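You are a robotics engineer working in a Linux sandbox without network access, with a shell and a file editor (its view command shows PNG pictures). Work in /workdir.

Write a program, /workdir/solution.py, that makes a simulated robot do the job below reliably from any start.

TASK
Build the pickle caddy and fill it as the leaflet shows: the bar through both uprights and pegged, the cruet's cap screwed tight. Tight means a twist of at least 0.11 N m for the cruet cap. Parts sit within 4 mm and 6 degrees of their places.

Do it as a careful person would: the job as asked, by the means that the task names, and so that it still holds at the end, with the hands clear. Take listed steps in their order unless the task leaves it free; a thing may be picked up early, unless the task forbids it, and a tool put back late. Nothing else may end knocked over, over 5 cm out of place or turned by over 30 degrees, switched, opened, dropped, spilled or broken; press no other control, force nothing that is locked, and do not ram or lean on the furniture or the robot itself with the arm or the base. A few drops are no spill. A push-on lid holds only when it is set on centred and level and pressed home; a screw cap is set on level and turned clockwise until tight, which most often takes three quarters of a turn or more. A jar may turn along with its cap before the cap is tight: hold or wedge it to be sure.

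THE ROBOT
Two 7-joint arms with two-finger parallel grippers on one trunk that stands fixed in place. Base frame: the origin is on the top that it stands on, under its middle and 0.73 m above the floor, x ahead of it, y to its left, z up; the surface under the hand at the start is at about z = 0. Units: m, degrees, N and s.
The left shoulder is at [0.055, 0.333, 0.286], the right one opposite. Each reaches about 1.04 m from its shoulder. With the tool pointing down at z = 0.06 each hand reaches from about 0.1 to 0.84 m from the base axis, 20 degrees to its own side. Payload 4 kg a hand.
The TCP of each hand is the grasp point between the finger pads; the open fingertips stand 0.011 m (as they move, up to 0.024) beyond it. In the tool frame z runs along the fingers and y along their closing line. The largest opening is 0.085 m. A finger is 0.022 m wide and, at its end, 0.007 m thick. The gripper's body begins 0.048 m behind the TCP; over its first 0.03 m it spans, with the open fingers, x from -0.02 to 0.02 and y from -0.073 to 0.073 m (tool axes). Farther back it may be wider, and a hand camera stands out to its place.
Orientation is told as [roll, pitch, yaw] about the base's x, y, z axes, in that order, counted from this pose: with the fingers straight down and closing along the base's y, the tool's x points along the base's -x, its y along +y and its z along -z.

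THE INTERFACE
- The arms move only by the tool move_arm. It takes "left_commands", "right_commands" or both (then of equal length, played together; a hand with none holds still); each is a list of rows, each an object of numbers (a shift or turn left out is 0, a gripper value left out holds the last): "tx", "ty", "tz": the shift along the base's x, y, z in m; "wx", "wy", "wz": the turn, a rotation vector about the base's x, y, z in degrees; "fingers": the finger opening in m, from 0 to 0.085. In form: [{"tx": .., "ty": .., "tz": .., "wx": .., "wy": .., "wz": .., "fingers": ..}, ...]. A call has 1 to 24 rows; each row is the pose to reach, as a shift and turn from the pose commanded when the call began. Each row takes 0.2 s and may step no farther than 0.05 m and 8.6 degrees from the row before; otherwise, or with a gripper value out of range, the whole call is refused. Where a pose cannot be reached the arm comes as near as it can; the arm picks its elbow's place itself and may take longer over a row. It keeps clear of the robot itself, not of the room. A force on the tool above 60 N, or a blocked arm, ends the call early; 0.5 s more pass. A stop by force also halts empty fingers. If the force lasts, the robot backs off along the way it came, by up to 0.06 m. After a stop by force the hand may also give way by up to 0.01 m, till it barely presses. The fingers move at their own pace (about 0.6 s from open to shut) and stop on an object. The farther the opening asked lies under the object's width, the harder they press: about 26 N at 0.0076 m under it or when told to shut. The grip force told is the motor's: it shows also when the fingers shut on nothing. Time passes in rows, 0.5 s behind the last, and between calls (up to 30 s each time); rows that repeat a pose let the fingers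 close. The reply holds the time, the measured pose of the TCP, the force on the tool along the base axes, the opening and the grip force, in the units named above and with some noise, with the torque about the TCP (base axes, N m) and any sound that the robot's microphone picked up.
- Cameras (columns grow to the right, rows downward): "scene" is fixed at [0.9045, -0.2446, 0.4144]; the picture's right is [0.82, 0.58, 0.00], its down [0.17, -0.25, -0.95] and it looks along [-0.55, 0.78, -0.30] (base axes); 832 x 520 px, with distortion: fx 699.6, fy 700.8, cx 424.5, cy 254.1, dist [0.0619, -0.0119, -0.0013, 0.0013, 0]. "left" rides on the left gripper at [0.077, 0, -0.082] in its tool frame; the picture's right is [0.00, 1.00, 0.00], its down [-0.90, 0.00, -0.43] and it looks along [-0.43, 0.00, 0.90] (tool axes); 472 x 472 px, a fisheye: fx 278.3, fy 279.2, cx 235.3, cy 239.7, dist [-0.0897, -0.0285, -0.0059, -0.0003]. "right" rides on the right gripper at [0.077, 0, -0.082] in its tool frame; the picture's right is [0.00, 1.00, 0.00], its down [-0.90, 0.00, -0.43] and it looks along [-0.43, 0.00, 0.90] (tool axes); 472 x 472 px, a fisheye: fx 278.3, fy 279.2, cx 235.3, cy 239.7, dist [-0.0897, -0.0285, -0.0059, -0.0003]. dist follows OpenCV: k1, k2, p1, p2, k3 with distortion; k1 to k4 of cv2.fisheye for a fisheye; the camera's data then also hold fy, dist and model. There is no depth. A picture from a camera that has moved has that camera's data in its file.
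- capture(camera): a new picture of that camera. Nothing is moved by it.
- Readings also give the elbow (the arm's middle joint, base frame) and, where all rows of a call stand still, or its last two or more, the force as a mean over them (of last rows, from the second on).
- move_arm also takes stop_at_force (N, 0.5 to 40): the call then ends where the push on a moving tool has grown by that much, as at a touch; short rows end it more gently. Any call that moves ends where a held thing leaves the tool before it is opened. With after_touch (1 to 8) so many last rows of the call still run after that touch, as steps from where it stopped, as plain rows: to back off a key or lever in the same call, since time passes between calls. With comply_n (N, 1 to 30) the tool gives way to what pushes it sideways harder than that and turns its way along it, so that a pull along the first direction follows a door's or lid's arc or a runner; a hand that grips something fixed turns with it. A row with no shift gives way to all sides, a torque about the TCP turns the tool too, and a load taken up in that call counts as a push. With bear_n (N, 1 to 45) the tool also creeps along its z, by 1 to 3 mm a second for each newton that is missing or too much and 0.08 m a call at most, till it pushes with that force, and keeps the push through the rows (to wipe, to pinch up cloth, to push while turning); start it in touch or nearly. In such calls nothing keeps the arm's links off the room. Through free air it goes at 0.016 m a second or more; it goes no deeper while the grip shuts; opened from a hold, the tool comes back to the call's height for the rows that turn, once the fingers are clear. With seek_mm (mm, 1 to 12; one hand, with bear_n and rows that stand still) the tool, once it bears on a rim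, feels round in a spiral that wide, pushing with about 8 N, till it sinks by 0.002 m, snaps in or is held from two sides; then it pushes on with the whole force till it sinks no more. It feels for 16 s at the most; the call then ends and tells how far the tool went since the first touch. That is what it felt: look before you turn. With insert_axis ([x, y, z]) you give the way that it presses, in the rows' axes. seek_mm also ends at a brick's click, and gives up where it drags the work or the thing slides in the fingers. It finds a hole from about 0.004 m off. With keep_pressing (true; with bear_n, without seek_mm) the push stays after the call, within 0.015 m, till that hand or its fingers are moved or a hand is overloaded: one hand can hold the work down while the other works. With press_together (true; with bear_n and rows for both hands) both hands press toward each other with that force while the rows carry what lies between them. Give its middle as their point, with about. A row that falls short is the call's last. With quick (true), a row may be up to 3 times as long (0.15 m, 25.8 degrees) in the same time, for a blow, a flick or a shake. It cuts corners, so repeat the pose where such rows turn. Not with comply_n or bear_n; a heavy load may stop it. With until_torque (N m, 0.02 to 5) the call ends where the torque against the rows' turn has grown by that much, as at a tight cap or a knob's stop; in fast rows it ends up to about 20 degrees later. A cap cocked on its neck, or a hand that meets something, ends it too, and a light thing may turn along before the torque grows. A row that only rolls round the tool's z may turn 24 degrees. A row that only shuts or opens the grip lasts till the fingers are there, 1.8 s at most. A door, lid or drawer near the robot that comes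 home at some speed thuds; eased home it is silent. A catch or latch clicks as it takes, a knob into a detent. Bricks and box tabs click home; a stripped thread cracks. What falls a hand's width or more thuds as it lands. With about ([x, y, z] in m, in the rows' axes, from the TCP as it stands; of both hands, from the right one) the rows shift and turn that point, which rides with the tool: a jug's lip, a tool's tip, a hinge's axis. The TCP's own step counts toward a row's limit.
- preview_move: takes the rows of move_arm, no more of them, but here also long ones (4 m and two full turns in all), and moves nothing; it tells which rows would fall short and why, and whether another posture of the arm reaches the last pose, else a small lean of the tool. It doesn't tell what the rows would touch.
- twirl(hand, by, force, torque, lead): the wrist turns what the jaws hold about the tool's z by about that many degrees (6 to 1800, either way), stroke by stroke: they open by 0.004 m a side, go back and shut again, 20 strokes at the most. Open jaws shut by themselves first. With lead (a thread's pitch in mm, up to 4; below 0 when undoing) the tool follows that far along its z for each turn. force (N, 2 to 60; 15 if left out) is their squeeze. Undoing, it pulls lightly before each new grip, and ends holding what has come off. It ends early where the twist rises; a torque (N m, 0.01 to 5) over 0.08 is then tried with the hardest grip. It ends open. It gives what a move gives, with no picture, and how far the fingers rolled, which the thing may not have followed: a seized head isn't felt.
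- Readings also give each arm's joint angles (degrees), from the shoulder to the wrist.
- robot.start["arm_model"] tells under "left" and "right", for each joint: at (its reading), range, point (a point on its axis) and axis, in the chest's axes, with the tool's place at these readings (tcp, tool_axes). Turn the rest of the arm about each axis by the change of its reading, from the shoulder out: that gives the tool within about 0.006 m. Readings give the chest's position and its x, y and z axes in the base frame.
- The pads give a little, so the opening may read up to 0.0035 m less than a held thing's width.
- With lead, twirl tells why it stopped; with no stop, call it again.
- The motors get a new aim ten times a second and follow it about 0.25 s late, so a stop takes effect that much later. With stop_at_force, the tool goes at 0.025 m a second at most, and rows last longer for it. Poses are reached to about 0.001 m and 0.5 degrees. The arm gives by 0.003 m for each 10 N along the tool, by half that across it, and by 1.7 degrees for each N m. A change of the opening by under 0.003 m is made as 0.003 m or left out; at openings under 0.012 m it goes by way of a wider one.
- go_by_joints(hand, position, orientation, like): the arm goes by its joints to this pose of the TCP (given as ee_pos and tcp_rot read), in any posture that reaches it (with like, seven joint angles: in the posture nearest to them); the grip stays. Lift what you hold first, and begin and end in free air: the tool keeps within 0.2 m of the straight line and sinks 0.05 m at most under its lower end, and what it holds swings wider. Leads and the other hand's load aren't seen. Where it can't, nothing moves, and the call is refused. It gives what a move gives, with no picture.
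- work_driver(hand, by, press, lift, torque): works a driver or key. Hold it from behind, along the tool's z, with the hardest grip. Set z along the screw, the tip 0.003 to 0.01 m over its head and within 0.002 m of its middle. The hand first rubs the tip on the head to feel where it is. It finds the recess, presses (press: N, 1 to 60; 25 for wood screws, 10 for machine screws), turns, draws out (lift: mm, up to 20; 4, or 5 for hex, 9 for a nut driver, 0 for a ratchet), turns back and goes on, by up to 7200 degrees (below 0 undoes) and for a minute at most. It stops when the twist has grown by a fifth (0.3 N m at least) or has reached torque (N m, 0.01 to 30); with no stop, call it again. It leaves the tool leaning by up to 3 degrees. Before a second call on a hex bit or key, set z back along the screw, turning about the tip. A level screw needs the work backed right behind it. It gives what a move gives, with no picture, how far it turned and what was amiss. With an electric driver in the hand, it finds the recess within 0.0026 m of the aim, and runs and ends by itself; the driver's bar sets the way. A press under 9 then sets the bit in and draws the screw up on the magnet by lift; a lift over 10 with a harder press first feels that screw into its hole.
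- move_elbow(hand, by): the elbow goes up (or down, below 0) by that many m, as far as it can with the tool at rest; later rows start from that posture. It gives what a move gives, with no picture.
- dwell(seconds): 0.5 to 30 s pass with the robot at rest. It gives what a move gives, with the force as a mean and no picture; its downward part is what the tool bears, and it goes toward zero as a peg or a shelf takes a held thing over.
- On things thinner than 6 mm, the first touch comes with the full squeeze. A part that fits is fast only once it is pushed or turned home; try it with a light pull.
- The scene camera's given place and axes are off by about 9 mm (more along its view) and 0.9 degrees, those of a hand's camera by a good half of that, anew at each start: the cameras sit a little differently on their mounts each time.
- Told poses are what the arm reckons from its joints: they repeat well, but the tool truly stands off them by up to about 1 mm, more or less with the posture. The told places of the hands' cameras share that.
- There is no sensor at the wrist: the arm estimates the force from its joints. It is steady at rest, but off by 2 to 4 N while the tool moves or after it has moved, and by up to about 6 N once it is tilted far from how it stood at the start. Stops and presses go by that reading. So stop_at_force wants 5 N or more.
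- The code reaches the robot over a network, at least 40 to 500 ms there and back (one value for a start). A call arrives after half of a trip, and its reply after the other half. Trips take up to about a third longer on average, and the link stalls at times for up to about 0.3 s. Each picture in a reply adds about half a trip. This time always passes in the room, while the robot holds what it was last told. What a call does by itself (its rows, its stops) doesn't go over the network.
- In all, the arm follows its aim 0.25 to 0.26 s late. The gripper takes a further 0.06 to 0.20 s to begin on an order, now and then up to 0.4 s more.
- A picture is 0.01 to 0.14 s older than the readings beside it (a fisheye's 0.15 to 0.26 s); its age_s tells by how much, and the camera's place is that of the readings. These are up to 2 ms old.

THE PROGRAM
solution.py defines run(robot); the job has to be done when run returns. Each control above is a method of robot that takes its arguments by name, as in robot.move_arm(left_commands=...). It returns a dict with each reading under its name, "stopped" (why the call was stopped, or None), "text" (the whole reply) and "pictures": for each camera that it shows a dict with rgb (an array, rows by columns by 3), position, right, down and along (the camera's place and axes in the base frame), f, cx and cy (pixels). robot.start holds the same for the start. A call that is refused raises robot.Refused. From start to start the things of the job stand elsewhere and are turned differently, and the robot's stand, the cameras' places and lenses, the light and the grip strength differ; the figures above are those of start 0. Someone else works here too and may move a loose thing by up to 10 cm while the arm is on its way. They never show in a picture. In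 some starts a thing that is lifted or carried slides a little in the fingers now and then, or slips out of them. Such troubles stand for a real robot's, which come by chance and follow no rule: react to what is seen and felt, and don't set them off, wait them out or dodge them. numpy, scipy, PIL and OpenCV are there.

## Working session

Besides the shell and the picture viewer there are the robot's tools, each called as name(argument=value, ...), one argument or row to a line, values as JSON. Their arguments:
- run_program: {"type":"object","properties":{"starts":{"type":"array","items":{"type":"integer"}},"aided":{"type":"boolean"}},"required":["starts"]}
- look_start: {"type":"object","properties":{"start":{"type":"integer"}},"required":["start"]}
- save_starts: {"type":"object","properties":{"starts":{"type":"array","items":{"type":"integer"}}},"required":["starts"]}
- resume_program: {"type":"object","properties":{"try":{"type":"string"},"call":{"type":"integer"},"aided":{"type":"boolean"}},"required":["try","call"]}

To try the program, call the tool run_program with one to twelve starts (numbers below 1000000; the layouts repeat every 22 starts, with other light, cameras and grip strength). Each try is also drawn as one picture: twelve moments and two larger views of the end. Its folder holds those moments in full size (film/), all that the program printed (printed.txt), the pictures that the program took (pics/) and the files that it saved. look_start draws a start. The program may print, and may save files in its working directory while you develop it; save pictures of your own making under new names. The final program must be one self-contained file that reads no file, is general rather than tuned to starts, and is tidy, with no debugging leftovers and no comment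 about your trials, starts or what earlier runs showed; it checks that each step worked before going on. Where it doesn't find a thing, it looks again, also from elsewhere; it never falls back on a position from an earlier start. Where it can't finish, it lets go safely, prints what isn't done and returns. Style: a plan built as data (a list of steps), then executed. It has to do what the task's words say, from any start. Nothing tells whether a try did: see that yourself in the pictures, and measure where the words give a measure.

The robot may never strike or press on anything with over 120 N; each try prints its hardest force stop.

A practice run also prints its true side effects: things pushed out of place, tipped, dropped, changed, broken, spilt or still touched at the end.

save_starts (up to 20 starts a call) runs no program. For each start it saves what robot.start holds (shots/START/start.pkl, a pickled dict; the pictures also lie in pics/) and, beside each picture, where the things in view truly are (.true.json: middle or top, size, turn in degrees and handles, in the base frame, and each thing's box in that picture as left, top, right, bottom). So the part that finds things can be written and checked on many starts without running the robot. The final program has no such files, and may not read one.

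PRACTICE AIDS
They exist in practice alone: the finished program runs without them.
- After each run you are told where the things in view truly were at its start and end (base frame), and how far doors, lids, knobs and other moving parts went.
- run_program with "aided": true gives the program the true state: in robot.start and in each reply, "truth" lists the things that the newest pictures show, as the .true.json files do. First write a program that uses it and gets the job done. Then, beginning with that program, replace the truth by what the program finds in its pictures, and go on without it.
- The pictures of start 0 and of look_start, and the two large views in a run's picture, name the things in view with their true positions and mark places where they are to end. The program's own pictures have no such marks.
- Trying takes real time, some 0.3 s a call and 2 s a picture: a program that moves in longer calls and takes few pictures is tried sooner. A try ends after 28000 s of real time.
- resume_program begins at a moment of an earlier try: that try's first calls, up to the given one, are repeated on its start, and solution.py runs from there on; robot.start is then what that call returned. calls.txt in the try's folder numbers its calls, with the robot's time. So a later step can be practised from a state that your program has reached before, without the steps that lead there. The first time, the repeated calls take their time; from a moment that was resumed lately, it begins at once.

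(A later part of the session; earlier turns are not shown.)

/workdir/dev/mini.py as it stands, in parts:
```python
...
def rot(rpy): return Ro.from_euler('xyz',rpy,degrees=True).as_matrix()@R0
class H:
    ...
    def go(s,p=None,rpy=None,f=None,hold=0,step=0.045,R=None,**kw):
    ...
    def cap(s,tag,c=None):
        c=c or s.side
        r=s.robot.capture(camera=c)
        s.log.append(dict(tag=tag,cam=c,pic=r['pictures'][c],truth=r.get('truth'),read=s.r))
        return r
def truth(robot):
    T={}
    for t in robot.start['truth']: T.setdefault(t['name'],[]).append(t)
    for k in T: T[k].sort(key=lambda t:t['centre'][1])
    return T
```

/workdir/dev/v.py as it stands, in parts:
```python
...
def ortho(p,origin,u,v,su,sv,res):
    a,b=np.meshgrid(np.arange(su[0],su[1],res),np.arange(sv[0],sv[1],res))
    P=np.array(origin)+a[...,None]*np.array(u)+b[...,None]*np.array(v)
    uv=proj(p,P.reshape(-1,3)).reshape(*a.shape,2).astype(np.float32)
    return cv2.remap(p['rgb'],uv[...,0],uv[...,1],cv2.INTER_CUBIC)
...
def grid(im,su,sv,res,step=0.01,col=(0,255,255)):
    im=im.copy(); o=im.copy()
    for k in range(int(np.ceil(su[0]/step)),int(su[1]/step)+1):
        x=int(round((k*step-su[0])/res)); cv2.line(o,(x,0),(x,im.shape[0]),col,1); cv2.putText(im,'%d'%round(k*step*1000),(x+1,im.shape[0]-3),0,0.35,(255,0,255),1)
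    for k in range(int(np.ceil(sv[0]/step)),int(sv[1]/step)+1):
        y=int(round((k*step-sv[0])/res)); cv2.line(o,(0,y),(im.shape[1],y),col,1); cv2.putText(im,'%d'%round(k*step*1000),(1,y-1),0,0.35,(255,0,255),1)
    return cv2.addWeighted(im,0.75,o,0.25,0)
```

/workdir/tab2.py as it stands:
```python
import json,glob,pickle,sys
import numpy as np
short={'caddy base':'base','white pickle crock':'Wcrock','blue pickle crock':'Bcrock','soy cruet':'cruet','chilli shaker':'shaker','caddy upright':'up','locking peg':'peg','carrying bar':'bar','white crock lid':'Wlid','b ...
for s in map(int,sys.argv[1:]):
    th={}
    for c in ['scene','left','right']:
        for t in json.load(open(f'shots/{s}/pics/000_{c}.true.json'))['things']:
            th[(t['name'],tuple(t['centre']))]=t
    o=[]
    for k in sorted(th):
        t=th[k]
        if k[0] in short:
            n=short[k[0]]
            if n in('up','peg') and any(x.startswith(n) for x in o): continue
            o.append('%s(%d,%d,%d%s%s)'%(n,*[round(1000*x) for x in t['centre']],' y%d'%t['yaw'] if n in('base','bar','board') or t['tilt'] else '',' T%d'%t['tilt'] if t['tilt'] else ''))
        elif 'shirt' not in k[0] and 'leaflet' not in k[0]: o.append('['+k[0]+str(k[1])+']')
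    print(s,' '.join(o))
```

View /workdir/pics/a.png

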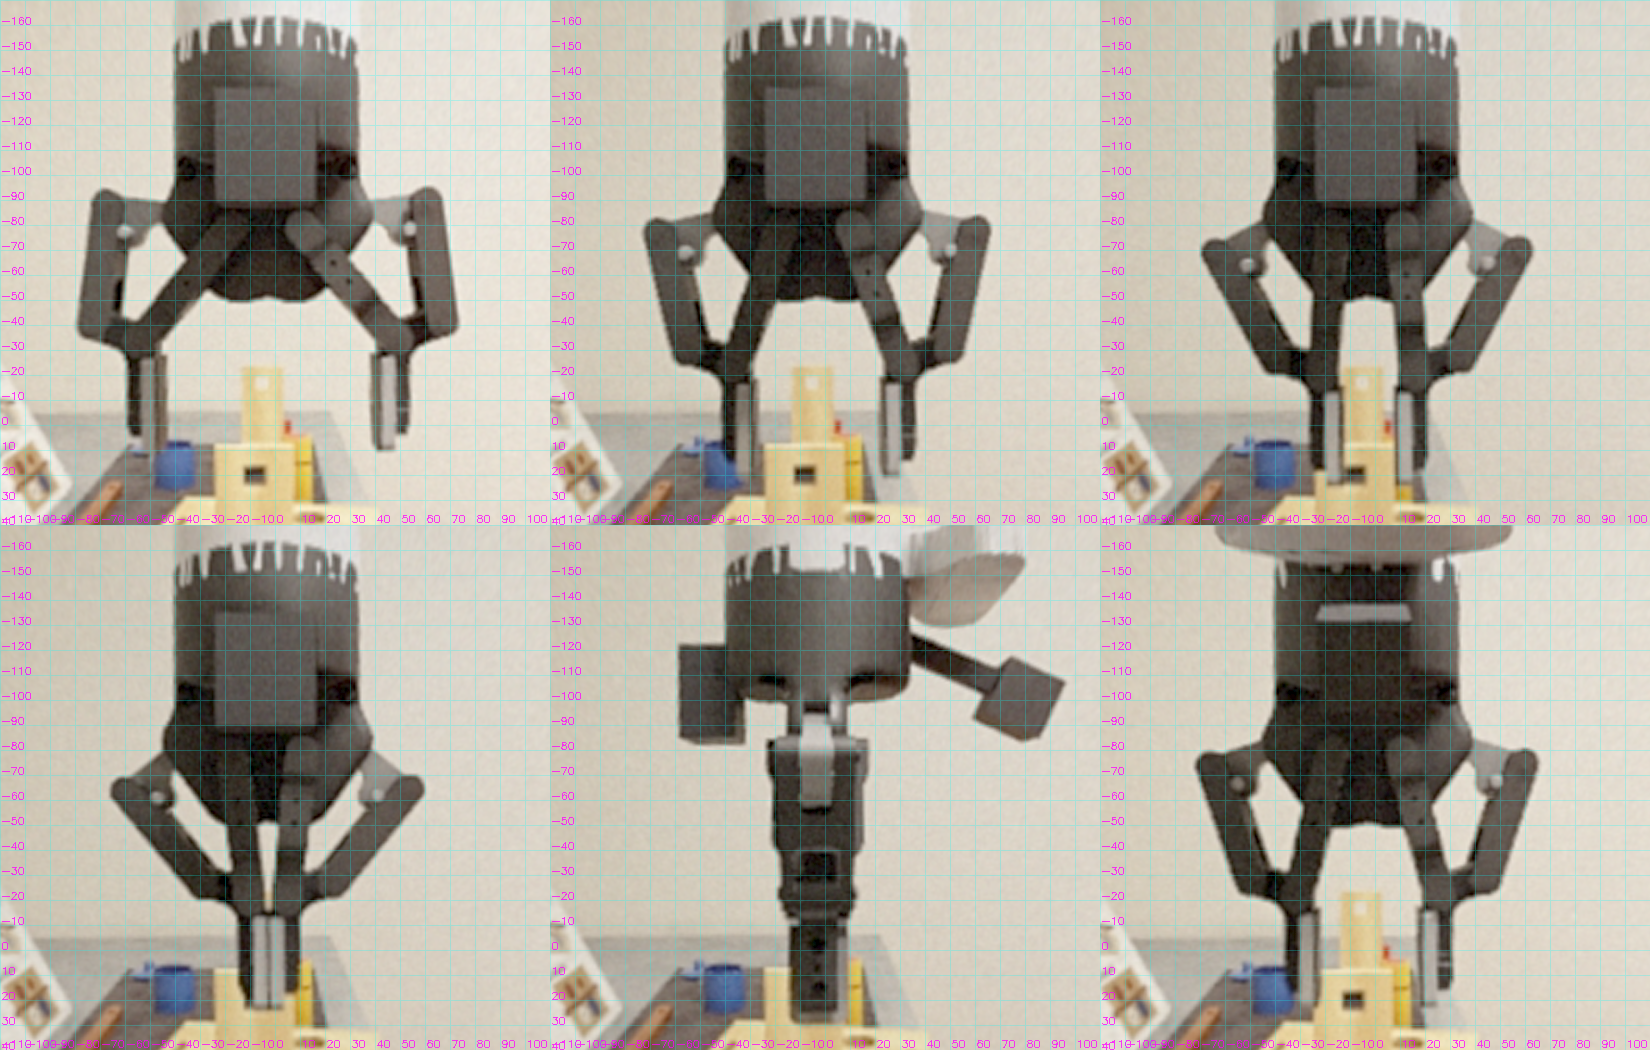

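View /workdir/pics/b.png

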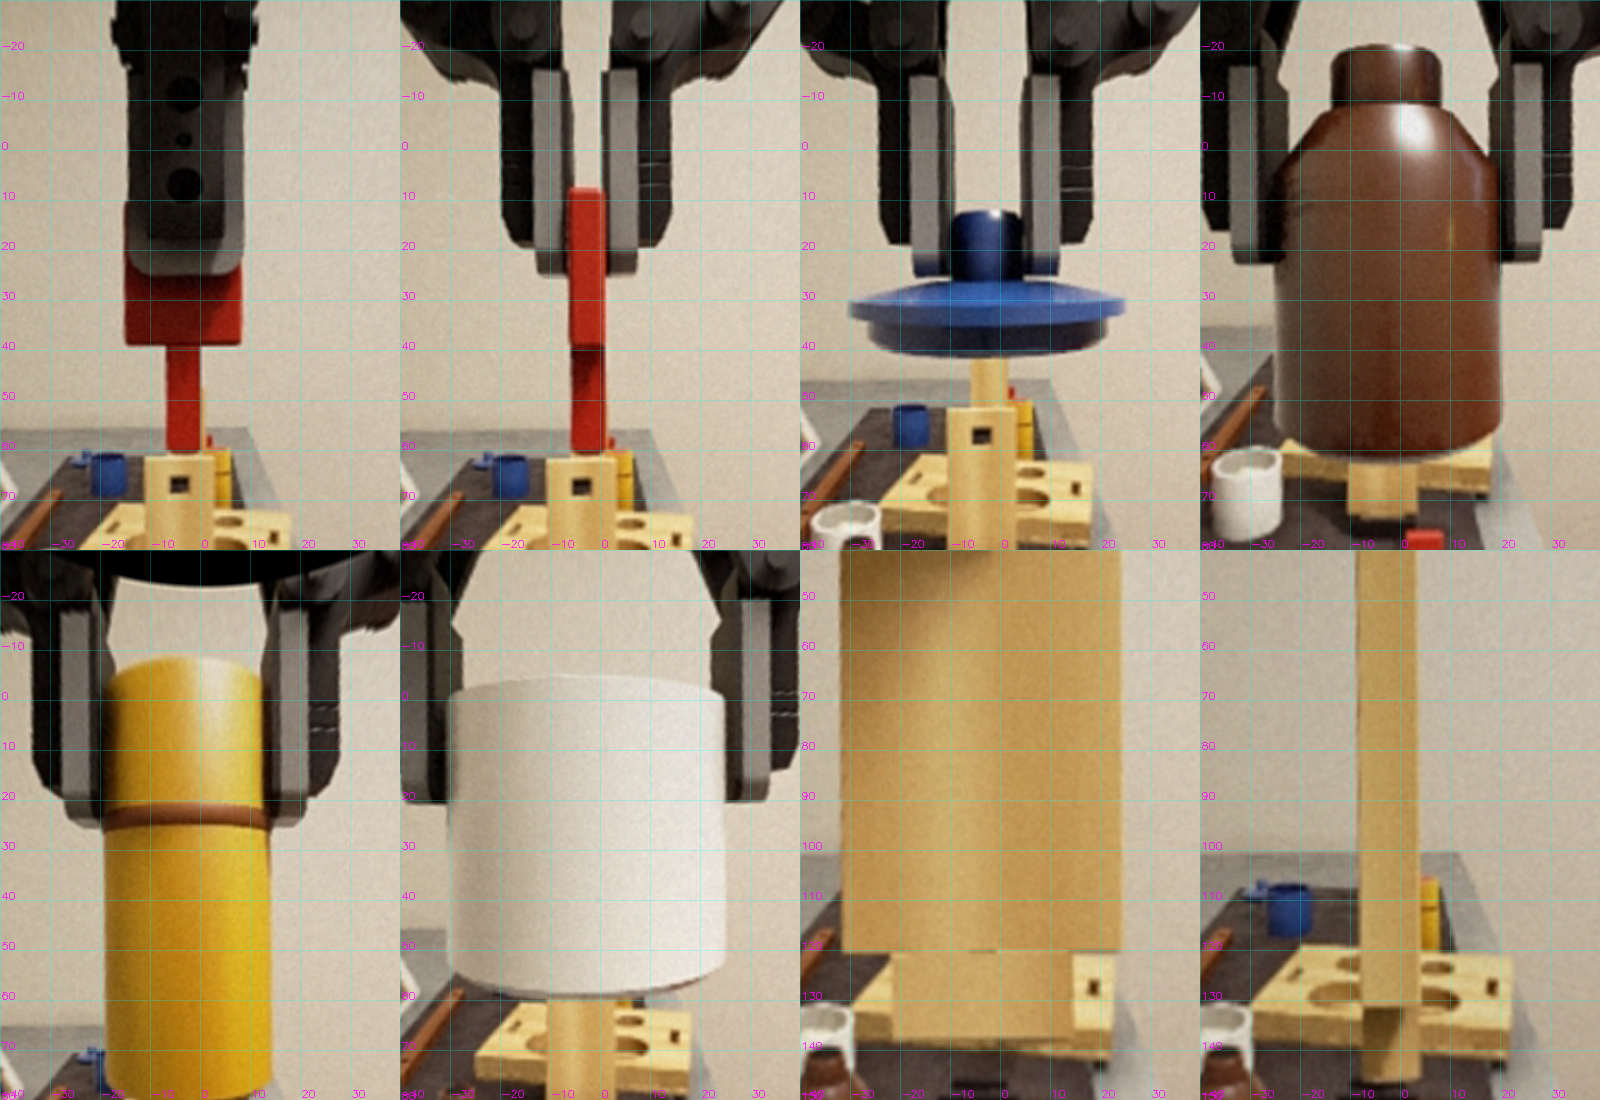

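```bash
cd /workdir; python3 -c "
import sys; sys.path.insert(0,'dev')
from v import *
L=pickle.load(open('runs/005_start8/log.pkl','rb'))
a=np.radians(-10); u=[np.cos(a),np.sin(a),0]; v=[np.sin(a),-np.cos(a),0]
su,sv,res=(-0.12,0.12),(-0.09,0.09),0.0003
o=[grid(ortho(L[i]['pic'],[0.445,0.618,0.036],u,v,su,sv,res),su,sv,res) for i in (0,5)]
L=pickle.load(open('runs/004_start0/log.pkl','rb'))
a=np.radians(95); u=[np.cos(a),np.sin(a),0]; v=[np.sin(a),-np.cos(a),0]
su,sv,res=(-0.14,0.14),(-0.02,0.02),0.000175
b=grid(ortho(L[8]['pictures']['left'],[0.228,0.587,0.028],u,v,su,sv,res),su,sv,res)
# leaflet panels
t=np.radians(55); up=np.array([-np.cos(t),0,np.sin(t)])
su,sv,res=(-0.08,0.22),(-0.11,0.0),0.3/1600
c=ortho(L[8]['pictures']['left'],[0.185,0.653,0.0],[0,1,0],-up,(-0.08,0.07),sv,res)
d=ortho(L[7]['pictures']['left'],[0.185,0.653,0.0],[0,1,0],-up,(0.07,0.22),sv,res)
cv2.imwrite('pics/a.png',np.vstack([np.hstack([x[:,:800] for x in o]),b[:,:1600],np.hstack([c[:,:800],d[:,:800]])])[...,::-1])
"
```

```text
(no output)
```

View /workdir/pics/a.png

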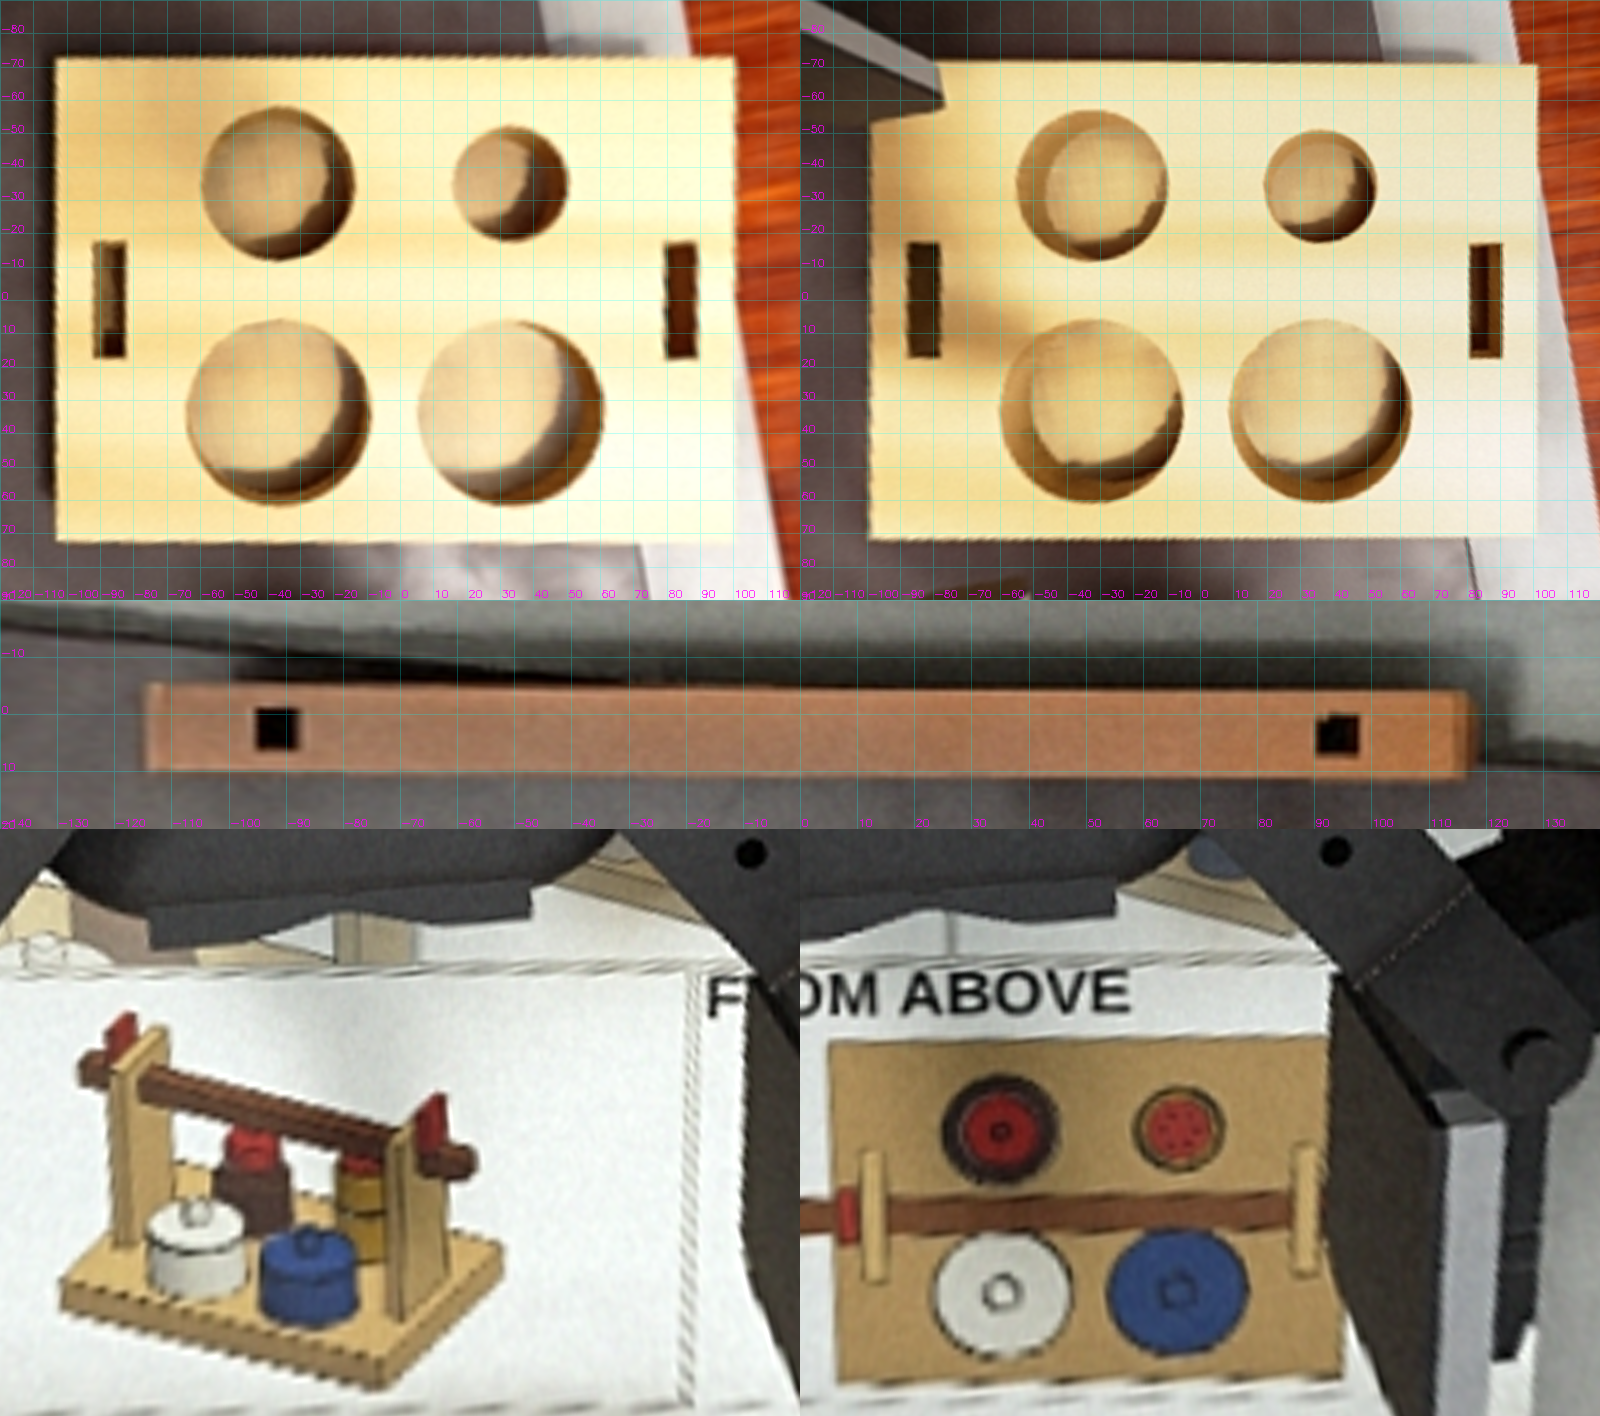

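```bash
cd /workdir
cat > dev/e3.py <<'E'
def run(robot):
    log=[]; L=H(robot,'left',log); Rr=H(robot,'right',log); T=truth(robot)
    for rows in ([dict(tx=0.05),dict(tx=0.05,tz=-0.05)],[dict(ty=0.05),dict(ty=0.6),dict(ty=0.0,wz=170)],[dict(tx=0.1-L.p[0],ty=0.4-L.p[1],tz=-0.1)]):
        t=time.time(); r=robot.preview_move(left_commands=rows); print({k:v for k,v in r.items() if k!='truth'},time.time()-t)
    Rr.go([0.40,-0.22,0.33])
    for x,y,yaw,tilt in [(0.30,0.85,-10,0),(0.33,0.62,-20,0),(0.33,0.40,-90,0),(0.34,0.22,-110,0),(0.37,0.40,-180,0),(0.36,0.64,-180,0),(0.34,0.86,-180,0),(0.28,0.95,-270,15)]:
        L.go([x,y,0.28 if not tilt else 0.26],R=Ro.from_euler('x',tilt,degrees=True).as_matrix()@rot([0,0,yaw]),hold=1); L.cap('survey')
    b=np.array(T['caddy base'][0]['centre'])
    for yaw in (-250,-150,-50):
        R=rot([0,0,yaw]); p=b*[1,1,0]+[0,0,0.2]-R[:,0]*0.05
        L.go(p,R=R,hold=1); L.cap('base')
    pickle.dump(dict(log=log,start=robot.start),open('log.pkl','wb'))
E
cat dev/mini.py dev/e3.py > solution.py
```

```text
(no output)
```

run_program(
  starts=[1,2,3,4,6,7,9,10,11,12,13,17],
  aided=true,
)

```text
start 1: the program ran to its end; ended at 31 s after 26 calls; force stops 0; side effects: none; picture: runs/007_start1/film.png
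truly, at the start (base frame, m): caddy base middle [0.361, 0.687, 0.024], turned 80.0 degrees; white pickle crock middle [0.312, 0.487, 0.038], turned 96.0 degrees; blue pickle crock middle [0.309, 0.855, 0.038], turned 66.0 degrees; soy cruet middle [0.316, 0.275, 0.023], turned 179.0 degrees; chilli shaker middle [0.224, 1.123, 0.017], turned -2.0 degrees; caddy upright middle [0.406, 0.501, 0.085], turned 90.0 degrees; locking peg middle [0.436, 0.411, 0.038], turned 90.0 degrees; caddy upright middle [0.405, 0.901, 0.085], turned 90.0 degrees; locking peg middle [0.434, 0.991, 0.038], turned 90.0 degrees; carrying bar middle [0.225, 0.7, 0.02], turned 90.0 degrees; white crock lid middle [0.43, 0.332, 0.022], turned 49.0 degrees; blue crock lid middle [0.232, 0.976, 0.025], turned 117.0 degrees; cruet cap middle [0.207, 0.512, 0.026], turned 81.0 degrees; pickle caddy leaflet middle [0.059, 0.643, 0.133], turned 92.0 degrees; teal t-shirt middle [0.278, -0.04, 0.022], its own corners (two of the hem, then the upper outer ends) [[0.329, -0.017, 0.003], [0.274, -0.046, 0.002], [0.246, 0.022, 0.001], [0.322, -0.155, 0.002]], the middle of its top edge [0.233, -0.075, 0.002], 22% lying open; lunch jar leaflet middle [-0.177, 0.48, 0.133], turned 90.0 degrees
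truly, at the end (base frame, m): caddy base middle [0.361, 0.687, 0.024], turned 80.0 degrees; white pickle crock middle [0.312, 0.487, 0.038], turned 96.0 degrees; blue pickle crock middle [0.309, 0.855, 0.038], turned 66.0 degrees; soy cruet middle [0.316, 0.275, 0.023], turned 179.0 degrees; chilli shaker middle [0.224, 1.123, 0.017], turned -2.0 degrees; caddy upright middle [0.406, 0.501, 0.085], turned 90.0 degrees; locking peg middle [0.436, 0.411, 0.038], turned 90.0 degrees; caddy upright middle [0.405, 0.901, 0.085], turned 90.0 degrees; locking peg middle [0.434, 0.991, 0.038], turned 90.0 degrees; carrying bar middle [0.225, 0.7, 0.02], turned 90.0 degrees; white crock lid middle [0.43, 0.332, 0.022], turned 49.0 degrees; blue crock lid middle [0.232, 0.976, 0.025], turned 117.0 degrees; cruet cap middle [0.207, 0.512, 0.026], turned 81.0 degrees; black board middle [0.335, 0.7, 0.015], turned 90.0 degrees; folded yellow t-shirt middle [0.335, -0.345, 0.031], turned 91.0 degrees; pickle caddy leaflet middle [0.059, 0.643, 0.133], turned 92.0 degrees
osture of the arm reaches the last pose)', 'left hand would fall short': 'row 2, 3 (row 2: joint 4, 6 at its end (1 is at the shoulder); short by 0.291 m and 0.0 degrees; another posture of the arm reaches the last pose)', 'pictures': {}} 0.5227522850036621
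{'stopped': None, 'text': "left hand would fall short: row 1 (row 1: the arm would meet the robot's body; short by 0.059 m and 0.0 degrees; no clear posture reaches the last pose from here)", 'left hand would fall short': "row 1 (row 1: the arm would meet the robot's body; short by 0.059 m and 0.0 degrees; no clear posture reaches the last pose from here)", 'pictures': {}} 0.35021233558654785
right t 2.7 [ 0.4  -0.22  0.33] err [-0.2  0.6  0.3] [0.0, 0.0, 0.0] F [0.6, 1.1, -0.1] op 0.0851 0.0 [23.9, 6.6, 6.9, 95.1, -0.8, 78.3, 163.1] None
left t 5.0 [0.3  0.85 0.28] err [ 0.5 -0.5 -0.2] [-0.2, 0.0, -10.0] F [-0.5, 0.3, 0.2] op 0.0851 0.1 [-63.6, 38.1, 3.6, 56.8, -2.3, 85.2, -103.3] None
left t 7.0 [0.33 0.62 0.28] err [-0.4 -0.3 -0.4] [-0.1, 0.1, -19.8] F [-2.1, 0.7, -0.3] op 0.0851 0.1 [-48.6, 13.8, -1.9, 95.8, 0.6, 70.5, -113.5] None
left t 9.6 [0.33 0.4  0.28] err [-0.4 -0.6 -0.2] [-0.2, 0.2, -90.0] F [-1.0, 1.5, -1.1] op 0.0851 0.0 [-33.3, -1.3, -18.3, 113.1, -0.2, 68.3, -74.9] None
left t 11.6 [0.34 0.22 0.28] err [ 0.  -0.4  0. ] [0.2, -0.1, -110.0] F [-1.0, 0.6, -1.1] op 0.0851 0.2 [-13.7, 2.5, -36.0, 109.8, 1.5, 68.0, -92.9] None
left t 14.3 [0.37 0.4  0.28] err [-0.1  0.5 -0.2] [0.1, 0.2, -180.0] F [-0.7, -1.4, 0.0] op 0.0851 0.0 [-40.3, 4.8, -29.2, 107.5, 2.4, 68.1, 10.3] None
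left t 16.5 [0.36 0.64 0.28] err [-0.4  0.4  0.1] [0.1, 0.2, -180.0] F [-1.6, 1.7, -0.8] op 0.0851 0.1 [-59.3, 19.4, -18.0, 89.0, 6.0, 72.4, 40.4] None
left t 18.5 [0.34 0.86 0.28] err [-0.6  0.4 -0.6] [0.1, 0.2, -180.0] F [-0.4, 0.1, -0.6] op 0.0851 0.1 [-67.1, 43.3, -12.2, 48.2, 8.1, 89.1, 58.0] None
left t 21.7 [0.28 0.95 0.26] err [-0.6  0.1 -0.2] [-0.1, -15.1, 89.9] F [-1.0, 1.4, -0.2] op 0.0851 0.1 [-80.6, 43.2, -28.9, 57.9, 28.2, 70.6, 144.4] None
left t 23.7 [0.3439 0.734  0.2   ] err [ 0.2 -0.8  0.1] [0.0, -0.3, 109.8] F [-2.1, 1.0, -1.4] op 0.0851 0.1 [-72.7, 33.4, -29.1, 85.6, 17.5, 65.3, 110.5] None
left t 27.1 [0.3177 0.662  0.2   ] err [-0.5  0.3  0.1] [0.3, 0.0, -149.9] F [-0.8, 2.3, -0.3] op 0.0851 0.0 [-56.2, 21.8, -4.9, 100.5, 1.9, 57.9, 20.5] None
left t 30.6 [0.3931 0.6487 0.2   ] err [-0.2 -0.1 -0.2] [0.1, 0.0, -50.1] F [-1.1, 0.8, 0.7] op 0.0851 0.1 [-32.7, 26.5, 16.5, 93.5, -8.3, 61.1, -78.3] None

start 2: the program ran to its end; ended at 32 s after 26 calls; force stops 0; side effects: none; picture: runs/007_start2/film.png
truly, at the start (base frame, m): caddy base middle [0.381, 0.657, 0.024], turned 95.0 degrees; white pickle crock middle [0.239, 0.504, 0.038], turned 91.0 degrees; blue pickle crock middle [0.276, 0.832, 0.038], turned -172.0 degrees; soy cruet middle [0.266, 0.4, 0.049], turned 88.0 degrees; chilli shaker middle [0.411, 0.902, 0.052], turned -34.0 degrees; caddy upright middle [0.354, 0.492, 0.085], turned 91.0 degrees; locking peg middle [0.386, 0.402, 0.038], turned 91.0 degrees; caddy upright middle [0.345, 0.892, 0.085], turned 91.0 degrees; locking peg middle [0.372, 0.982, 0.038], turned 91.0 degrees; carrying bar middle [0.169, 0.687, 0.02], turned 91.0 degrees; white crock lid middle [0.385, 0.321, 0.021],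 turned 113.0 degrees; blue crock lid middle [0.099, 1.003, 0.019], turned -22.0 degrees; cruet cap middle [0.167, 0.476, 0.026], turned -95.0 degrees; pickle caddy leaflet middle [-0.005, 0.694, 0.133], turned 91.0 degrees; teal t-shirt middle [0.228, -0.04, 0.022], its own corners (two of the hem, then the upper outer ends) [[0.279, -0.017, 0.003], [0.224, -0.046, 0.002], [0.196, 0.022, 0.001], [0.272, -0.155, 0.002]], the middle of its top edge [0.183, -0.075, 0.002], 22% lying open; black board middle [0.279, 0.69, 0.015], turned 91.0 degrees
truly, at the end (base frame, m): caddy base middle [0.381, 0.657, 0.024], turned 95.0 degrees; white pickle crock middle [0.239, 0.504, 0.038], turned 91.0 degrees; blue pickle crock middle [0.276, 0.832, 0.038], turned -172.0 degrees; soy cruet middle [0.266, 0.4, 0.049], turned 88.0 degrees; chilli shaker middle [0.411, 0.902, 0.052], turned -34.0 degrees; caddy upright middle [0.354, 0.492, 0.085], turned 91.0 degrees; locking peg middle [0.386, 0.402, 0.038], turned 91.0 degrees; caddy upright middle [0.345, 0.892, 0.085], turned 91.0 degrees; carrying bar middle [0.169, 0.687, 0.02], turned 91.0 degrees; white crock lid middle [0.385, 0.321, 0.021], turned 113.0 degrees; blue crock lid middle [0.099, 1.003, 0.019], turned -22.0 degrees; cruet cap middle [0.167, 0.476, 0.026], turned -95.0 degrees; black board middle [0.279, 0.69, 0.015], turned 91.0 degrees; folded yellow t-shirt middle [0.285, -0.345, 0.031], turned 91.0 degrees; folded yellow t-shirt middle [0.275, -0.349, 0.01], turned 89.0 degrees; teal t-shirt middle [0.228, -0.04, 0.022], its own corners (two of the hem, then the upper outer ends) [[0.279, -0.017, 0.003], [0.224, -0.046, 0.002], [0.196, 0.022, 0.001], [0.272, -0.155, 0.002]], the middle of its top edge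 [0.183, -0.075, 0.002], 22% lying open
ther posture of the arm reaches the last pose)', 'left hand would fall short': 'row 2, 3 (row 2: joint 4 at its end (1 is at the shoulder); short by 0.394 m and 0.0 degrees; another posture of the arm reaches the last pose)', 'pictures': {}} 1.5897631645202637
{'stopped': None, 'text': 'left hand would fall short: row 1 (row 1: joint 4 at its end (1 is at the shoulder); short by 0.069 m and 0.0 degrees; no clear posture reaches the last pose from here)', 'left hand would fall short': 'row 1 (row 1: joint 4 at its end (1 is at the shoulder); short by 0.069 m and 0.0 degrees; no clear posture reaches the last pose from here)', 'pictures': {}} 0.5373713970184326
right t 2.7 [ 0.4  -0.22  0.33] err [0.  1.3 0.1] [0.0, 0.0, 0.0] F [0.2, -0.1, -0.3] op 0.0853 0.1 [22.1, 6.7, 4.8, 95.1, -0.6, 78.3, 162.8] None
left t 5.4 [0.3  0.85 0.28] err [-1.6  0.2  0.5] [0.1, 0.2, -9.7] F [1.0, -0.7, 0.5] op 0.0853 0.2 [-59.0, 38.0, 14.0, 57.5, -8.4, 85.3, -99.6] None
left t 8.2 [0.33 0.62 0.28] err [-0.1  0.1  0.2] [0.1, 0.0, -20.0] F [-0.2, 0.4, -1.3] op 0.0853 0.0 [-38.5, 13.5, 11.0, 96.1, -2.7, 70.5, -109.9] None
left t 10.9 [0.33 0.4  0.28] err [-1.   0.  -0.2] [0.2, 0.2, -90.0] F [0.9, 0.6, 0.1] op 0.0853 0.0 [-21.7, -1.9, -6.8, 113.7, -0.1, 67.9, -74.9] None
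left t 12.7 [0.34 0.22 0.28] err [-0.5 -0.6  0. ] [-0.2, 0.1, -110.0] F [0.3, 0.0, -0.2] op 0.0853 0.0 [-2.9, 2.2, -25.1, 109.9, 1.1, 68.3, -92.6] None
left t 15.6 [0.37 0.4  0.28] err [-0.8  0.4 -0.1] [0.0, 0.2, -179.8] F [0.1, -1.5, -1.0] op 0.0853 0.0 [-21.8, 3.6, -9.2, 108.2, 0.5, 68.1, 12.3] None
left t 17.8 [0.36 0.64 0.28] err [-0.7  0.6  0.2] [0.1, 0.2, -179.8] F [-0.3, -1.8, -0.8] op 0.0853 0.0 [-47.3, 18.2, -1.3, 89.5, 0.2, 72.2, 45.8] None
left t 19.8 [0.34 0.86 0.28] err [-1.   0.4 -0.3] [0.1, 0.2, -179.8] F [0.8, -0.7, -0.2] op 0.0853 0.0 [-61.6, 42.5, 2.4, 48.7, -1.8, 88.8, 63.1] None
left t 23.1 [0.28 0.95 0.26] err [-0.3  0.5 -0.3] [0.0, -14.9, 90.2] F [0.5, -2.5, 0.2] op 0.0853 0.0 [-74.2, 41.3, -13.8, 57.8, 16.5, 68.7, 150.4] None
left t 25.1 [0.3639 0.704  0.2   ] err [-0.5 -0.6  0.7] [0.0, 0.0, 110.0] F [0.0, -0.8, -0.9] op 0.0853 0.1 [-59.9, 29.7, -13.6, 88.3, 7.5, 63.0, 114.6] None
left t 28.6 [0.3377 0.632  0.2   ] err [-0.7 -0.1  0. ] [0.1, 0.2, -149.8] F [0.5, 0.8, 0.7] op 0.0853 0.0 [-40.9, 20.1, 9.2, 103.1, -4.0, 56.9, 21.5] None
left t 32.0 [0.4131 0.6187 0.2   ] err [-0.4  0.  -0.3] [0.0, 0.0, -50.1] F [-0.9, -0.3, -0.9] op 0.0853 0.0 [-19.2, 27.2, 29.8, 94.8, -14.9, 62.0, -76.6] None

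start 3: the program ran to its end; ended at 38 s after 26 calls; force stops 0; side effects: none; picture: runs/007_start3/film.png
truly, at the start (base frame, m): caddy base middle [0.358, 0.597, 0.024], turned 3.0 degrees; white pickle crock middle [0.483, 0.415, 0.035], turned -168.0 degrees; blue pickle crock middle [0.275, 0.785, 0.038], turned 90.0 degrees; soy cruet middle [0.368, 0.216, 0.037], turned 124.0 degrees; chilli shaker middle [0.299, 0.719, 0.052], turned 33.0 degrees; caddy upright middle [0.39, 0.4, 0.085], turned 90.0 degrees; locking peg middle [0.42, 0.31, 0.038], turned 90.0 degrees; caddy upright middle [0.39, 0.8, 0.085], turned 90.0 degrees; locking peg middle [0.42, 0.89, 0.038], turned 90.0 degrees; carrying bar middle [0.21, 0.6, 0.02], turned 90.0 degrees; white crock lid middle [0.233, 0.274, 0.025], turned 94.0 degrees; blue crock lid middle [0.195, 0.84, 0.025], turned 79.0 degrees; cruet cap middle [0.152, 0.353, 0.014], turned 93.0 degrees; pickle caddy leaflet middle [0.045, 0.675, 0.133], turned 90.0 degrees; black board middle [0.32, 0.6, 0.015], turned 90.0 degrees; teal t-shirt middle [0.278, -0.14, 0.022], its own corners (two of the hem, then the upper outer ends) [[0.329, -0.117, 0.003], [0.274, -0.146, 0.002], [0.246, -0.078, 0.001], [0.322, -0.255, 0.002]], the middle of its top edge [0.233, -0.175, 0.002], 22% lying open
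truly, at the end (base frame, m): caddy base middle [0.358, 0.597, 0.024], turned 3.0 degrees; white pickle crock middle [0.483, 0.415, 0.035], turned -168.0 degrees; blue pickle crock middle [0.275, 0.785, 0.038], turned 90.0 degrees; soy cruet middle [0.368, 0.216, 0.037], turned 124.0 degrees; chilli shaker middle [0.299, 0.719, 0.052], turned 33.0 degrees; caddy upright middle [0.39, 0.4, 0.085], turned 90.0 degrees; locking peg middle [0.42, 0.31, 0.038], turned 90.0 degrees; caddy upright middle [0.39, 0.8, 0.085], turned 90.0 degrees; locking peg middle [0.42, 0.89, 0.038], turned 90.0 degrees; carrying bar middle [0.21, 0.6, 0.02], turned 90.0 degrees; white crock lid middle [0.233, 0.274, 0.025], turned 94.0 degrees; blue crock lid middle [0.195, 0.84, 0.025], turned 79.0 degrees; cruet cap middle [0.152, 0.353, 0.014], turned 93.0 degrees; black board middle [0.32, 0.6, 0.015], turned 90.0 degrees; teal t-shirt middle [0.278, -0.14, 0.022], its own corners (two of the hem, then the upper outer ends) [[0.329, -0.117, 0.003], [0.274, -0.146, 0.002], [0.246, -0.078, 0.001], [0.322, -0.255, 0.002]], the middle of its top edge [0.233, -0.175, 0.002], 22% lying open; pickle caddy leaflet middle [0.045, 0.675, 0.133], turned 90.0 degrees
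posture of the arm reaches the last pose)', 'left hand would fall short': 'row 2, 3 (row 2: joint 4 at its end (1 is at the shoulder); short by 0.392 m and 0.0 degrees; another posture of the arm reaches the last pose)', 'pictures': {}} 1.2057673931121826
{'stopped': None, 'text': 'left hand would fall short: row 1 (row 1: joint 4 at its end (1 is at the shoulder); short by 0.054 m and 0.0 degrees; no clear posture reaches the last pose from here)', 'left hand would fall short': 'row 1 (row 1: joint 4 at its end (1 is at the shoulder); short by 0.054 m and 0.0 degrees; no clear posture reaches the last pose from here)', 'pictures': {}} 0.7806203365325928
right t 3.0 [ 0.4  -0.22  0.33] err [-0.7 -0.9  0.5] [0.3, 0.1, 0.0] F [0.1, -0.1, 0.0] op 0.0851 0.1 [22.7, 6.5, 6.1, 95.2, -1.0, 78.3, 163.5] None
left t 4.6 [0.3  0.85 0.28] err [-0.3 -0.3 -0.1] [0.1, 0.1, -9.8] F [-0.1, -1.3, -1.8] op 0.0851 0.1 [-55.1, 38.6, 22.4, 57.8, -13.7, 85.9, -96.2] None
left t 7.4 [0.33 0.62 0.28] err [-0.4  0.  -0.6] [0.2, 0.1, -20.0] F [0.5, 0.8, -1.2] op 0.0851 0.0 [-31.3, 13.7, 20.1, 96.5, -4.8, 70.5, -107.6] None
left t 10.7 [0.33 0.4  0.28] err [-0.7 -0.1  0.1] [0.1, -0.2, -90.2] F [0.4, -0.3, 0.2] op 0.0851 0.0 [-13.6, -1.9, 1.4, 113.7, -0.1, 68.2, -74.8] None
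left t 13.4 [0.34 0.22 0.28] err [-0.5 -0.2 -0.4] [0.2, 0.1, -110.1] F [0.6, 0.7, 0.8] op 0.0851 0.1 [4.5, 1.6, -17.3, 110.4, 0.6, 67.9, -91.8] None
left t 16.7 [0.37 0.4  0.28] err [-0.2  0.7 -0.4] [0.0, -0.1, 179.9] F [0.1, -0.9, -0.7] op 0.0851 0.1 [-14.3, 3.6, -1.4, 108.1, 0.2, 68.4, 13.0] None
left t 19.5 [0.36 0.64 0.28] err [-0.5  0.2 -0.1] [-0.1, -0.1, 179.9] F [0.9, 1.6, -1.2] op 0.0851 0.0 [-40.1, 18.2, 8.2, 89.8, -2.6, 72.3, 48.8] None
left t 22.1 [0.34 0.86 0.28] err [-0.8  0.1  0.1] [-0.1, -0.1, 179.9] F [1.0, 0.0, -1.2] op 0.0851 0.0 [-58.2, 42.5, 10.5, 48.8, -7.0, 89.1, 66.1] None
left t 26.0 [0.28 0.95 0.26] err [-0.7  0.3  0.2] [0.1, -14.8, 90.1] F [-0.5, 0.6, -2.1] op 0.0851 0.1 [-70.9, 40.8, -6.5, 57.9, 11.0, 68.2, 153.5] None
left t 29.2 [0.3409 0.644  0.2   ] err [-0.2 -0.4  0. ] [0.0, 0.1, 110.0] F [-0.6, 1.8, -1.1] op 0.0851 0.0 [-54.1, 22.0, -7.7, 100.3, 3.3, 58.0, 115.2] None
left t 33.4 [0.3147 0.572  0.2   ] err [-0.2  0.1  0.1] [0.1, 0.3, -150.1] F [2.4, 0.9, -1.0] op 0.0851 0.0 [-34.5, 13.1, 11.4, 113.3, -3.4, 53.7, 17.7] None
left t 37.5 [0.3901 0.5587 0.2   ] err [-0.2  0.2 -0.2] [0.2, 0.0, -50.0] F [-1.8, -0.2, -0.6] op 0.0851 0.0 [-12.8, 20.3, 29.5, 105.2, -11.7, 57.3, -82.9] None

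start 4: the program ran to its end; ended at 35 s after 26 calls; force stops 0; side effects: none; picture: runs/007_start4/film.png
truly, at the start (base frame, m): caddy base middle [0.466, 0.584, 0.024], turned 99.0 degrees; white pickle crock middle [0.325, 0.465, 0.038], turned 90.0 degrees; blue pickle crock middle [0.31, 0.873, 0.038], turned 101.0 degrees; soy cruet middle [0.352, 0.265, 0.037], turned 88.0 degrees; chilli shaker middle [0.304, 0.942, 0.052], turned 21.0 degrees; caddy upright middle [0.44, 0.45, 0.085], turned 90.0 degrees; locking peg middle [0.47, 0.36, 0.038], turned 90.0 degrees; caddy upright middle [0.44, 0.85, 0.085], turned 90.0 degrees; locking peg middle [0.47, 0.94, 0.038], turned 90.0 degrees; carrying bar middle [0.26, 0.65, 0.02], turned 90.0 degrees; white crock lid middle [0.311, 0.341, 0.025], turned 8.0 degrees; blue crock lid middle [0.196, 0.964, 0.019], turned -42.0 degrees; cruet cap middle [0.205, 0.335, 0.02], turned 98.0 degrees; pickle caddy leaflet middle [0.104, 0.661, 0.133], turned 91.0 degrees; teal t-shirt middle [0.328, -0.09, 0.022], its own corners (two of the hem, then the upper outer ends) [[0.379, -0.067, 0.003], [0.324, -0.096, 0.002], [0.296, -0.028, 0.001], [0.372, -0.205, 0.002]], the middle of its top edge [0.283, -0.125, 0.002], 22% lying open; black board middle [0.37, 0.65, 0.015], turned 90.0 degrees
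truly, at the end (base frame, m): caddy base middle [0.466, 0.584, 0.024], turned 99.0 degrees; white pickle crock middle [0.325, 0.465, 0.038], turned 90.0 degrees; blue pickle crock middle [0.31, 0.873, 0.038], turned 101.0 degrees; soy cruet middle [0.352, 0.265, 0.037], turned 88.0 degrees; chilli shaker middle [0.304, 0.942, 0.052], turned 21.0 degrees; caddy upright middle [0.44, 0.45, 0.085], turned 90.0 degrees; locking peg middle [0.47, 0.36, 0.038], turned 90.0 degrees; caddy upright middle [0.44, 0.85, 0.085], turned 90.0 degrees; locking peg middle [0.47, 0.94, 0.038], turned 90.0 degrees; carrying bar middle [0.26, 0.65, 0.02], turned 90.0 degrees; white crock lid middle [0.311, 0.341, 0.025], turned 8.0 degrees; blue crock lid middle [0.196, 0.964, 0.019], turned -42.0 degrees; cruet cap middle [0.205, 0.335, 0.02], turned 98.0 degrees; black board middle [0.37, 0.65, 0.015], turned 90.0 degrees; teal t-shirt middle [0.328, -0.09, 0.022], its own corners (two of the hem, then the upper outer ends) [[0.379, -0.067, 0.003], [0.324, -0.096, 0.002], [0.296, -0.028, 0.001], [0.372, -0.205, 0.002]], the middle of its top edge [0.283, -0.125, 0.002], 22% lying open; folded yellow t-shirt middle [0.385, -0.395, 0.031], turned 91.0 degrees
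and 0.0 degrees; another posture of the arm reaches the last pose)', 'left hand would fall short': 'row 2, 3 (row 2: joint 6 at its end (1 is at the shoulder); short by 0.314 m and 0.0 degrees; another posture of the arm reaches the last pose)', 'pictures': {}} 0.798105001449585
{'stopped': None, 'text': "left hand would fall short: row 1 (row 1: the arm would meet the robot's body; short by 0.042 m and 0.0 degrees; no clear posture reaches the last pose from here)", 'left hand would fall short': "row 1 (row 1: the arm would meet the robot's body; short by 0.042 m and 0.0 degrees; no clear posture reaches the last pose from here)", 'pictures': {}} 0.6228072643280029
right t 2.9 [ 0.4  -0.22  0.33] err [-0.2  1.1 -0.1] [0.1, 0.0, 0.0] F [0.1, -0.9, 0.1] op 0.0851 0.0 [24.2, 6.6, 7.3, 95.2, -0.9, 78.2, 163.1] None
left t 5.0 [0.3  0.85 0.28] err [-0.1  0.1 -0.7] [-0.1, 0.0, -9.9] F [-0.1, -0.3, -0.2] op 0.0851 0.0 [-54.7, 38.9, 23.4, 57.6, -14.5, 86.2, -95.7] None
left t 7.4 [0.33 0.62 0.28] err [-0.8 -0.6 -0.1] [0.2, -0.1, -20.1] F [0.8, 1.4, 0.2] op 0.0851 0.0 [-32.2, 13.5, 19.1, 96.6, -4.7, 70.4, -107.6] None
left t 10.3 [0.33 0.4  0.28] err [-0.9  0.2  0.1] [0.0, 0.0, -90.2] F [1.2, 2.3, 1.3] op 0.0851 0.1 [-14.5, -1.9, 0.4, 113.7, 0.0, 68.2, -74.8] None
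left t 12.5 [0.34 0.22 0.28] err [-0.4 -0.6 -0.2] [-0.2, 0.2, -110.2] F [0.9, 0.2, -0.6] op 0.0851 0.0 [3.8, 2.0, -18.2, 110.0, 0.8, 68.4, -92.1] None
left t 15.5 [0.37 0.4  0.28] err [ 0.1  0.3 -0.1] [0.0, 0.1, 179.8] F [0.9, -0.1, -0.3] op 0.0851 0.0 [-15.3, 3.5, -2.4, 108.2, 0.2, 68.2, 13.0] None
left t 18.0 [0.36 0.64 0.28] err [0.  0.6 0. ] [0.0, 0.1, 179.9] F [0.6, -0.2, -0.5] op 0.0851 0.0 [-39.9, 18.1, 8.6, 89.8, -2.9, 72.2, 49.1] None
left t 20.2 [0.34 0.86 0.28] err [-0.8 -0.1 -0.3] [0.0, 0.1, 179.9] F [0.1, 0.2, -1.3] op 0.0851 0.1 [-58.1, 42.5, 10.8, 49.0, -7.4, 89.0, 66.3] None
left t 23.7 [0.28 0.95 0.26] err [-0.1 -0.1 -0.1] [-0.1, -14.9, 90.1] F [0.2, 0.4, -0.7] op 0.0851 0.1 [-70.9, 40.7, -6.2, 58.1, 10.5, 67.9, 153.8] None
left t 26.8 [0.4489 0.631  0.2   ] err [-0.2 -0.3  0.1] [-0.1, 0.0, 110.1] F [0.2, 0.3, -0.3] op 0.0851 0.1 [-42.3, 30.3, -6.9, 86.5, 3.9, 63.4, 104.5] None
left t 30.6 [0.4227 0.559  0.2   ] err [-0.2  0.   0.2] [0.2, 0.2, -150.3] F [-0.1, 0.3, -0.3] op 0.0851 0.1 [-21.3, 22.5, 15.6, 99.8, -7.2, 58.4, 9.8] None
left t 34.4 [0.4981 0.5457 0.2   ] err [-0.2  0.4 -0.1] [0.1, 0.1, -50.2] F [-0.7, 0.9, -0.5] op 0.0851 0.1 [-1.4, 33.2, 40.2, 88.5, -22.5, 66.6, -83.9] None

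start 6: the program ran to its end; ended at 37 s after 26 calls; force stops 0; side effects: none; picture: runs/007_start6/film.png
truly, at the start (base frame, m): caddy base middle [0.406, 0.684, 0.024], turned 1.0 degrees; white pickle crock middle [0.355, 0.441, 0.038], turned 5.0 degrees; blue pickle crock middle [0.33, 0.852, 0.038], turned -83.0 degrees; soy cruet middle [0.402, 0.306, 0.049], turned -98.0 degrees; chilli shaker middle [0.4, 1.076, 0.017], turned 3.0 degrees; caddy upright middle [0.445, 0.449, 0.085], turned 91.0 degrees; locking peg middle [0.477, 0.359, 0.038], turned 91.0 degrees; caddy upright middle [0.439, 0.848, 0.085], turned 91.0 degrees; locking peg middle [0.467, 0.939, 0.038], turned 91.0 degrees; carrying bar middle [0.272, 0.565, 0.02], turned -88.0 degrees; white crock lid middle [0.306, 0.267, 0.019], turned 141.0 degrees; blue crock lid middle [0.192, 0.964, 0.019], turned 62.0 degrees; cruet cap middle [0.212, 0.388, 0.02], turned 99.0 degrees; teal t-shirt middle [0.328, -0.09, 0.022], its own corners (two of the hem, then the upper outer ends) [[0.379, -0.067, 0.003], [0.324, -0.096, 0.002], [0.296, -0.028, 0.001], [0.372, -0.205, 0.002]], the middle of its top edge [0.283, -0.125, 0.002], 22% lying open; black board middle [0.372, 0.647, 0.015], turned 91.0 degrees; pickle caddy leaflet middle [0.102, 0.649, 0.133], turned 91.0 degrees
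truly, at the end (base frame, m): caddy base middle [0.406, 0.684, 0.024], turned 1.0 degrees; white pickle crock middle [0.355, 0.441, 0.038], turned 5.0 degrees; blue pickle crock middle [0.33, 0.852, 0.038], turned -83.0 degrees; soy cruet middle [0.402, 0.306, 0.049], turned -98.0 degrees; chilli shaker middle [0.4, 1.076, 0.017], turned 3.0 degrees; caddy upright middle [0.445, 0.449, 0.085], turned 91.0 degrees; locking peg middle [0.477, 0.359, 0.038], turned 91.0 degrees; caddy upright middle [0.439, 0.848, 0.085], turned 91.0 degrees; locking peg middle [0.467, 0.939, 0.038], turned 91.0 degrees; carrying bar middle [0.272, 0.565, 0.02], turned -88.0 degrees; white crock lid middle [0.306, 0.267, 0.019], turned 141.0 degrees; blue crock lid middle [0.192, 0.964, 0.019], turned 62.0 degrees; cruet cap middle [0.212, 0.388, 0.02], turned 99.0 degrees; black board middle [0.372, 0.647, 0.015], turned 91.0 degrees; teal t-shirt middle [0.328, -0.09, 0.022], its own corners (two of the hem, then the upper outer ends) [[0.379, -0.067, 0.003], [0.324, -0.096, 0.002], [0.296, -0.028, 0.001], [0.372, -0.205, 0.002]], the middle of its top edge [0.283, -0.125, 0.002], 22% lying open; folded yellow t-shirt middle [0.385, -0.395, 0.031], turned 91.0 degrees
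another posture of the arm reaches the last pose)', 'left hand would fall short': 'row 2, 3 (row 2: joint 6 at its end (1 is at the shoulder); short by 0.225 m and 0.0 degrees; another posture of the arm reaches the last pose)', 'pictures': {}} 0.8288414478302002
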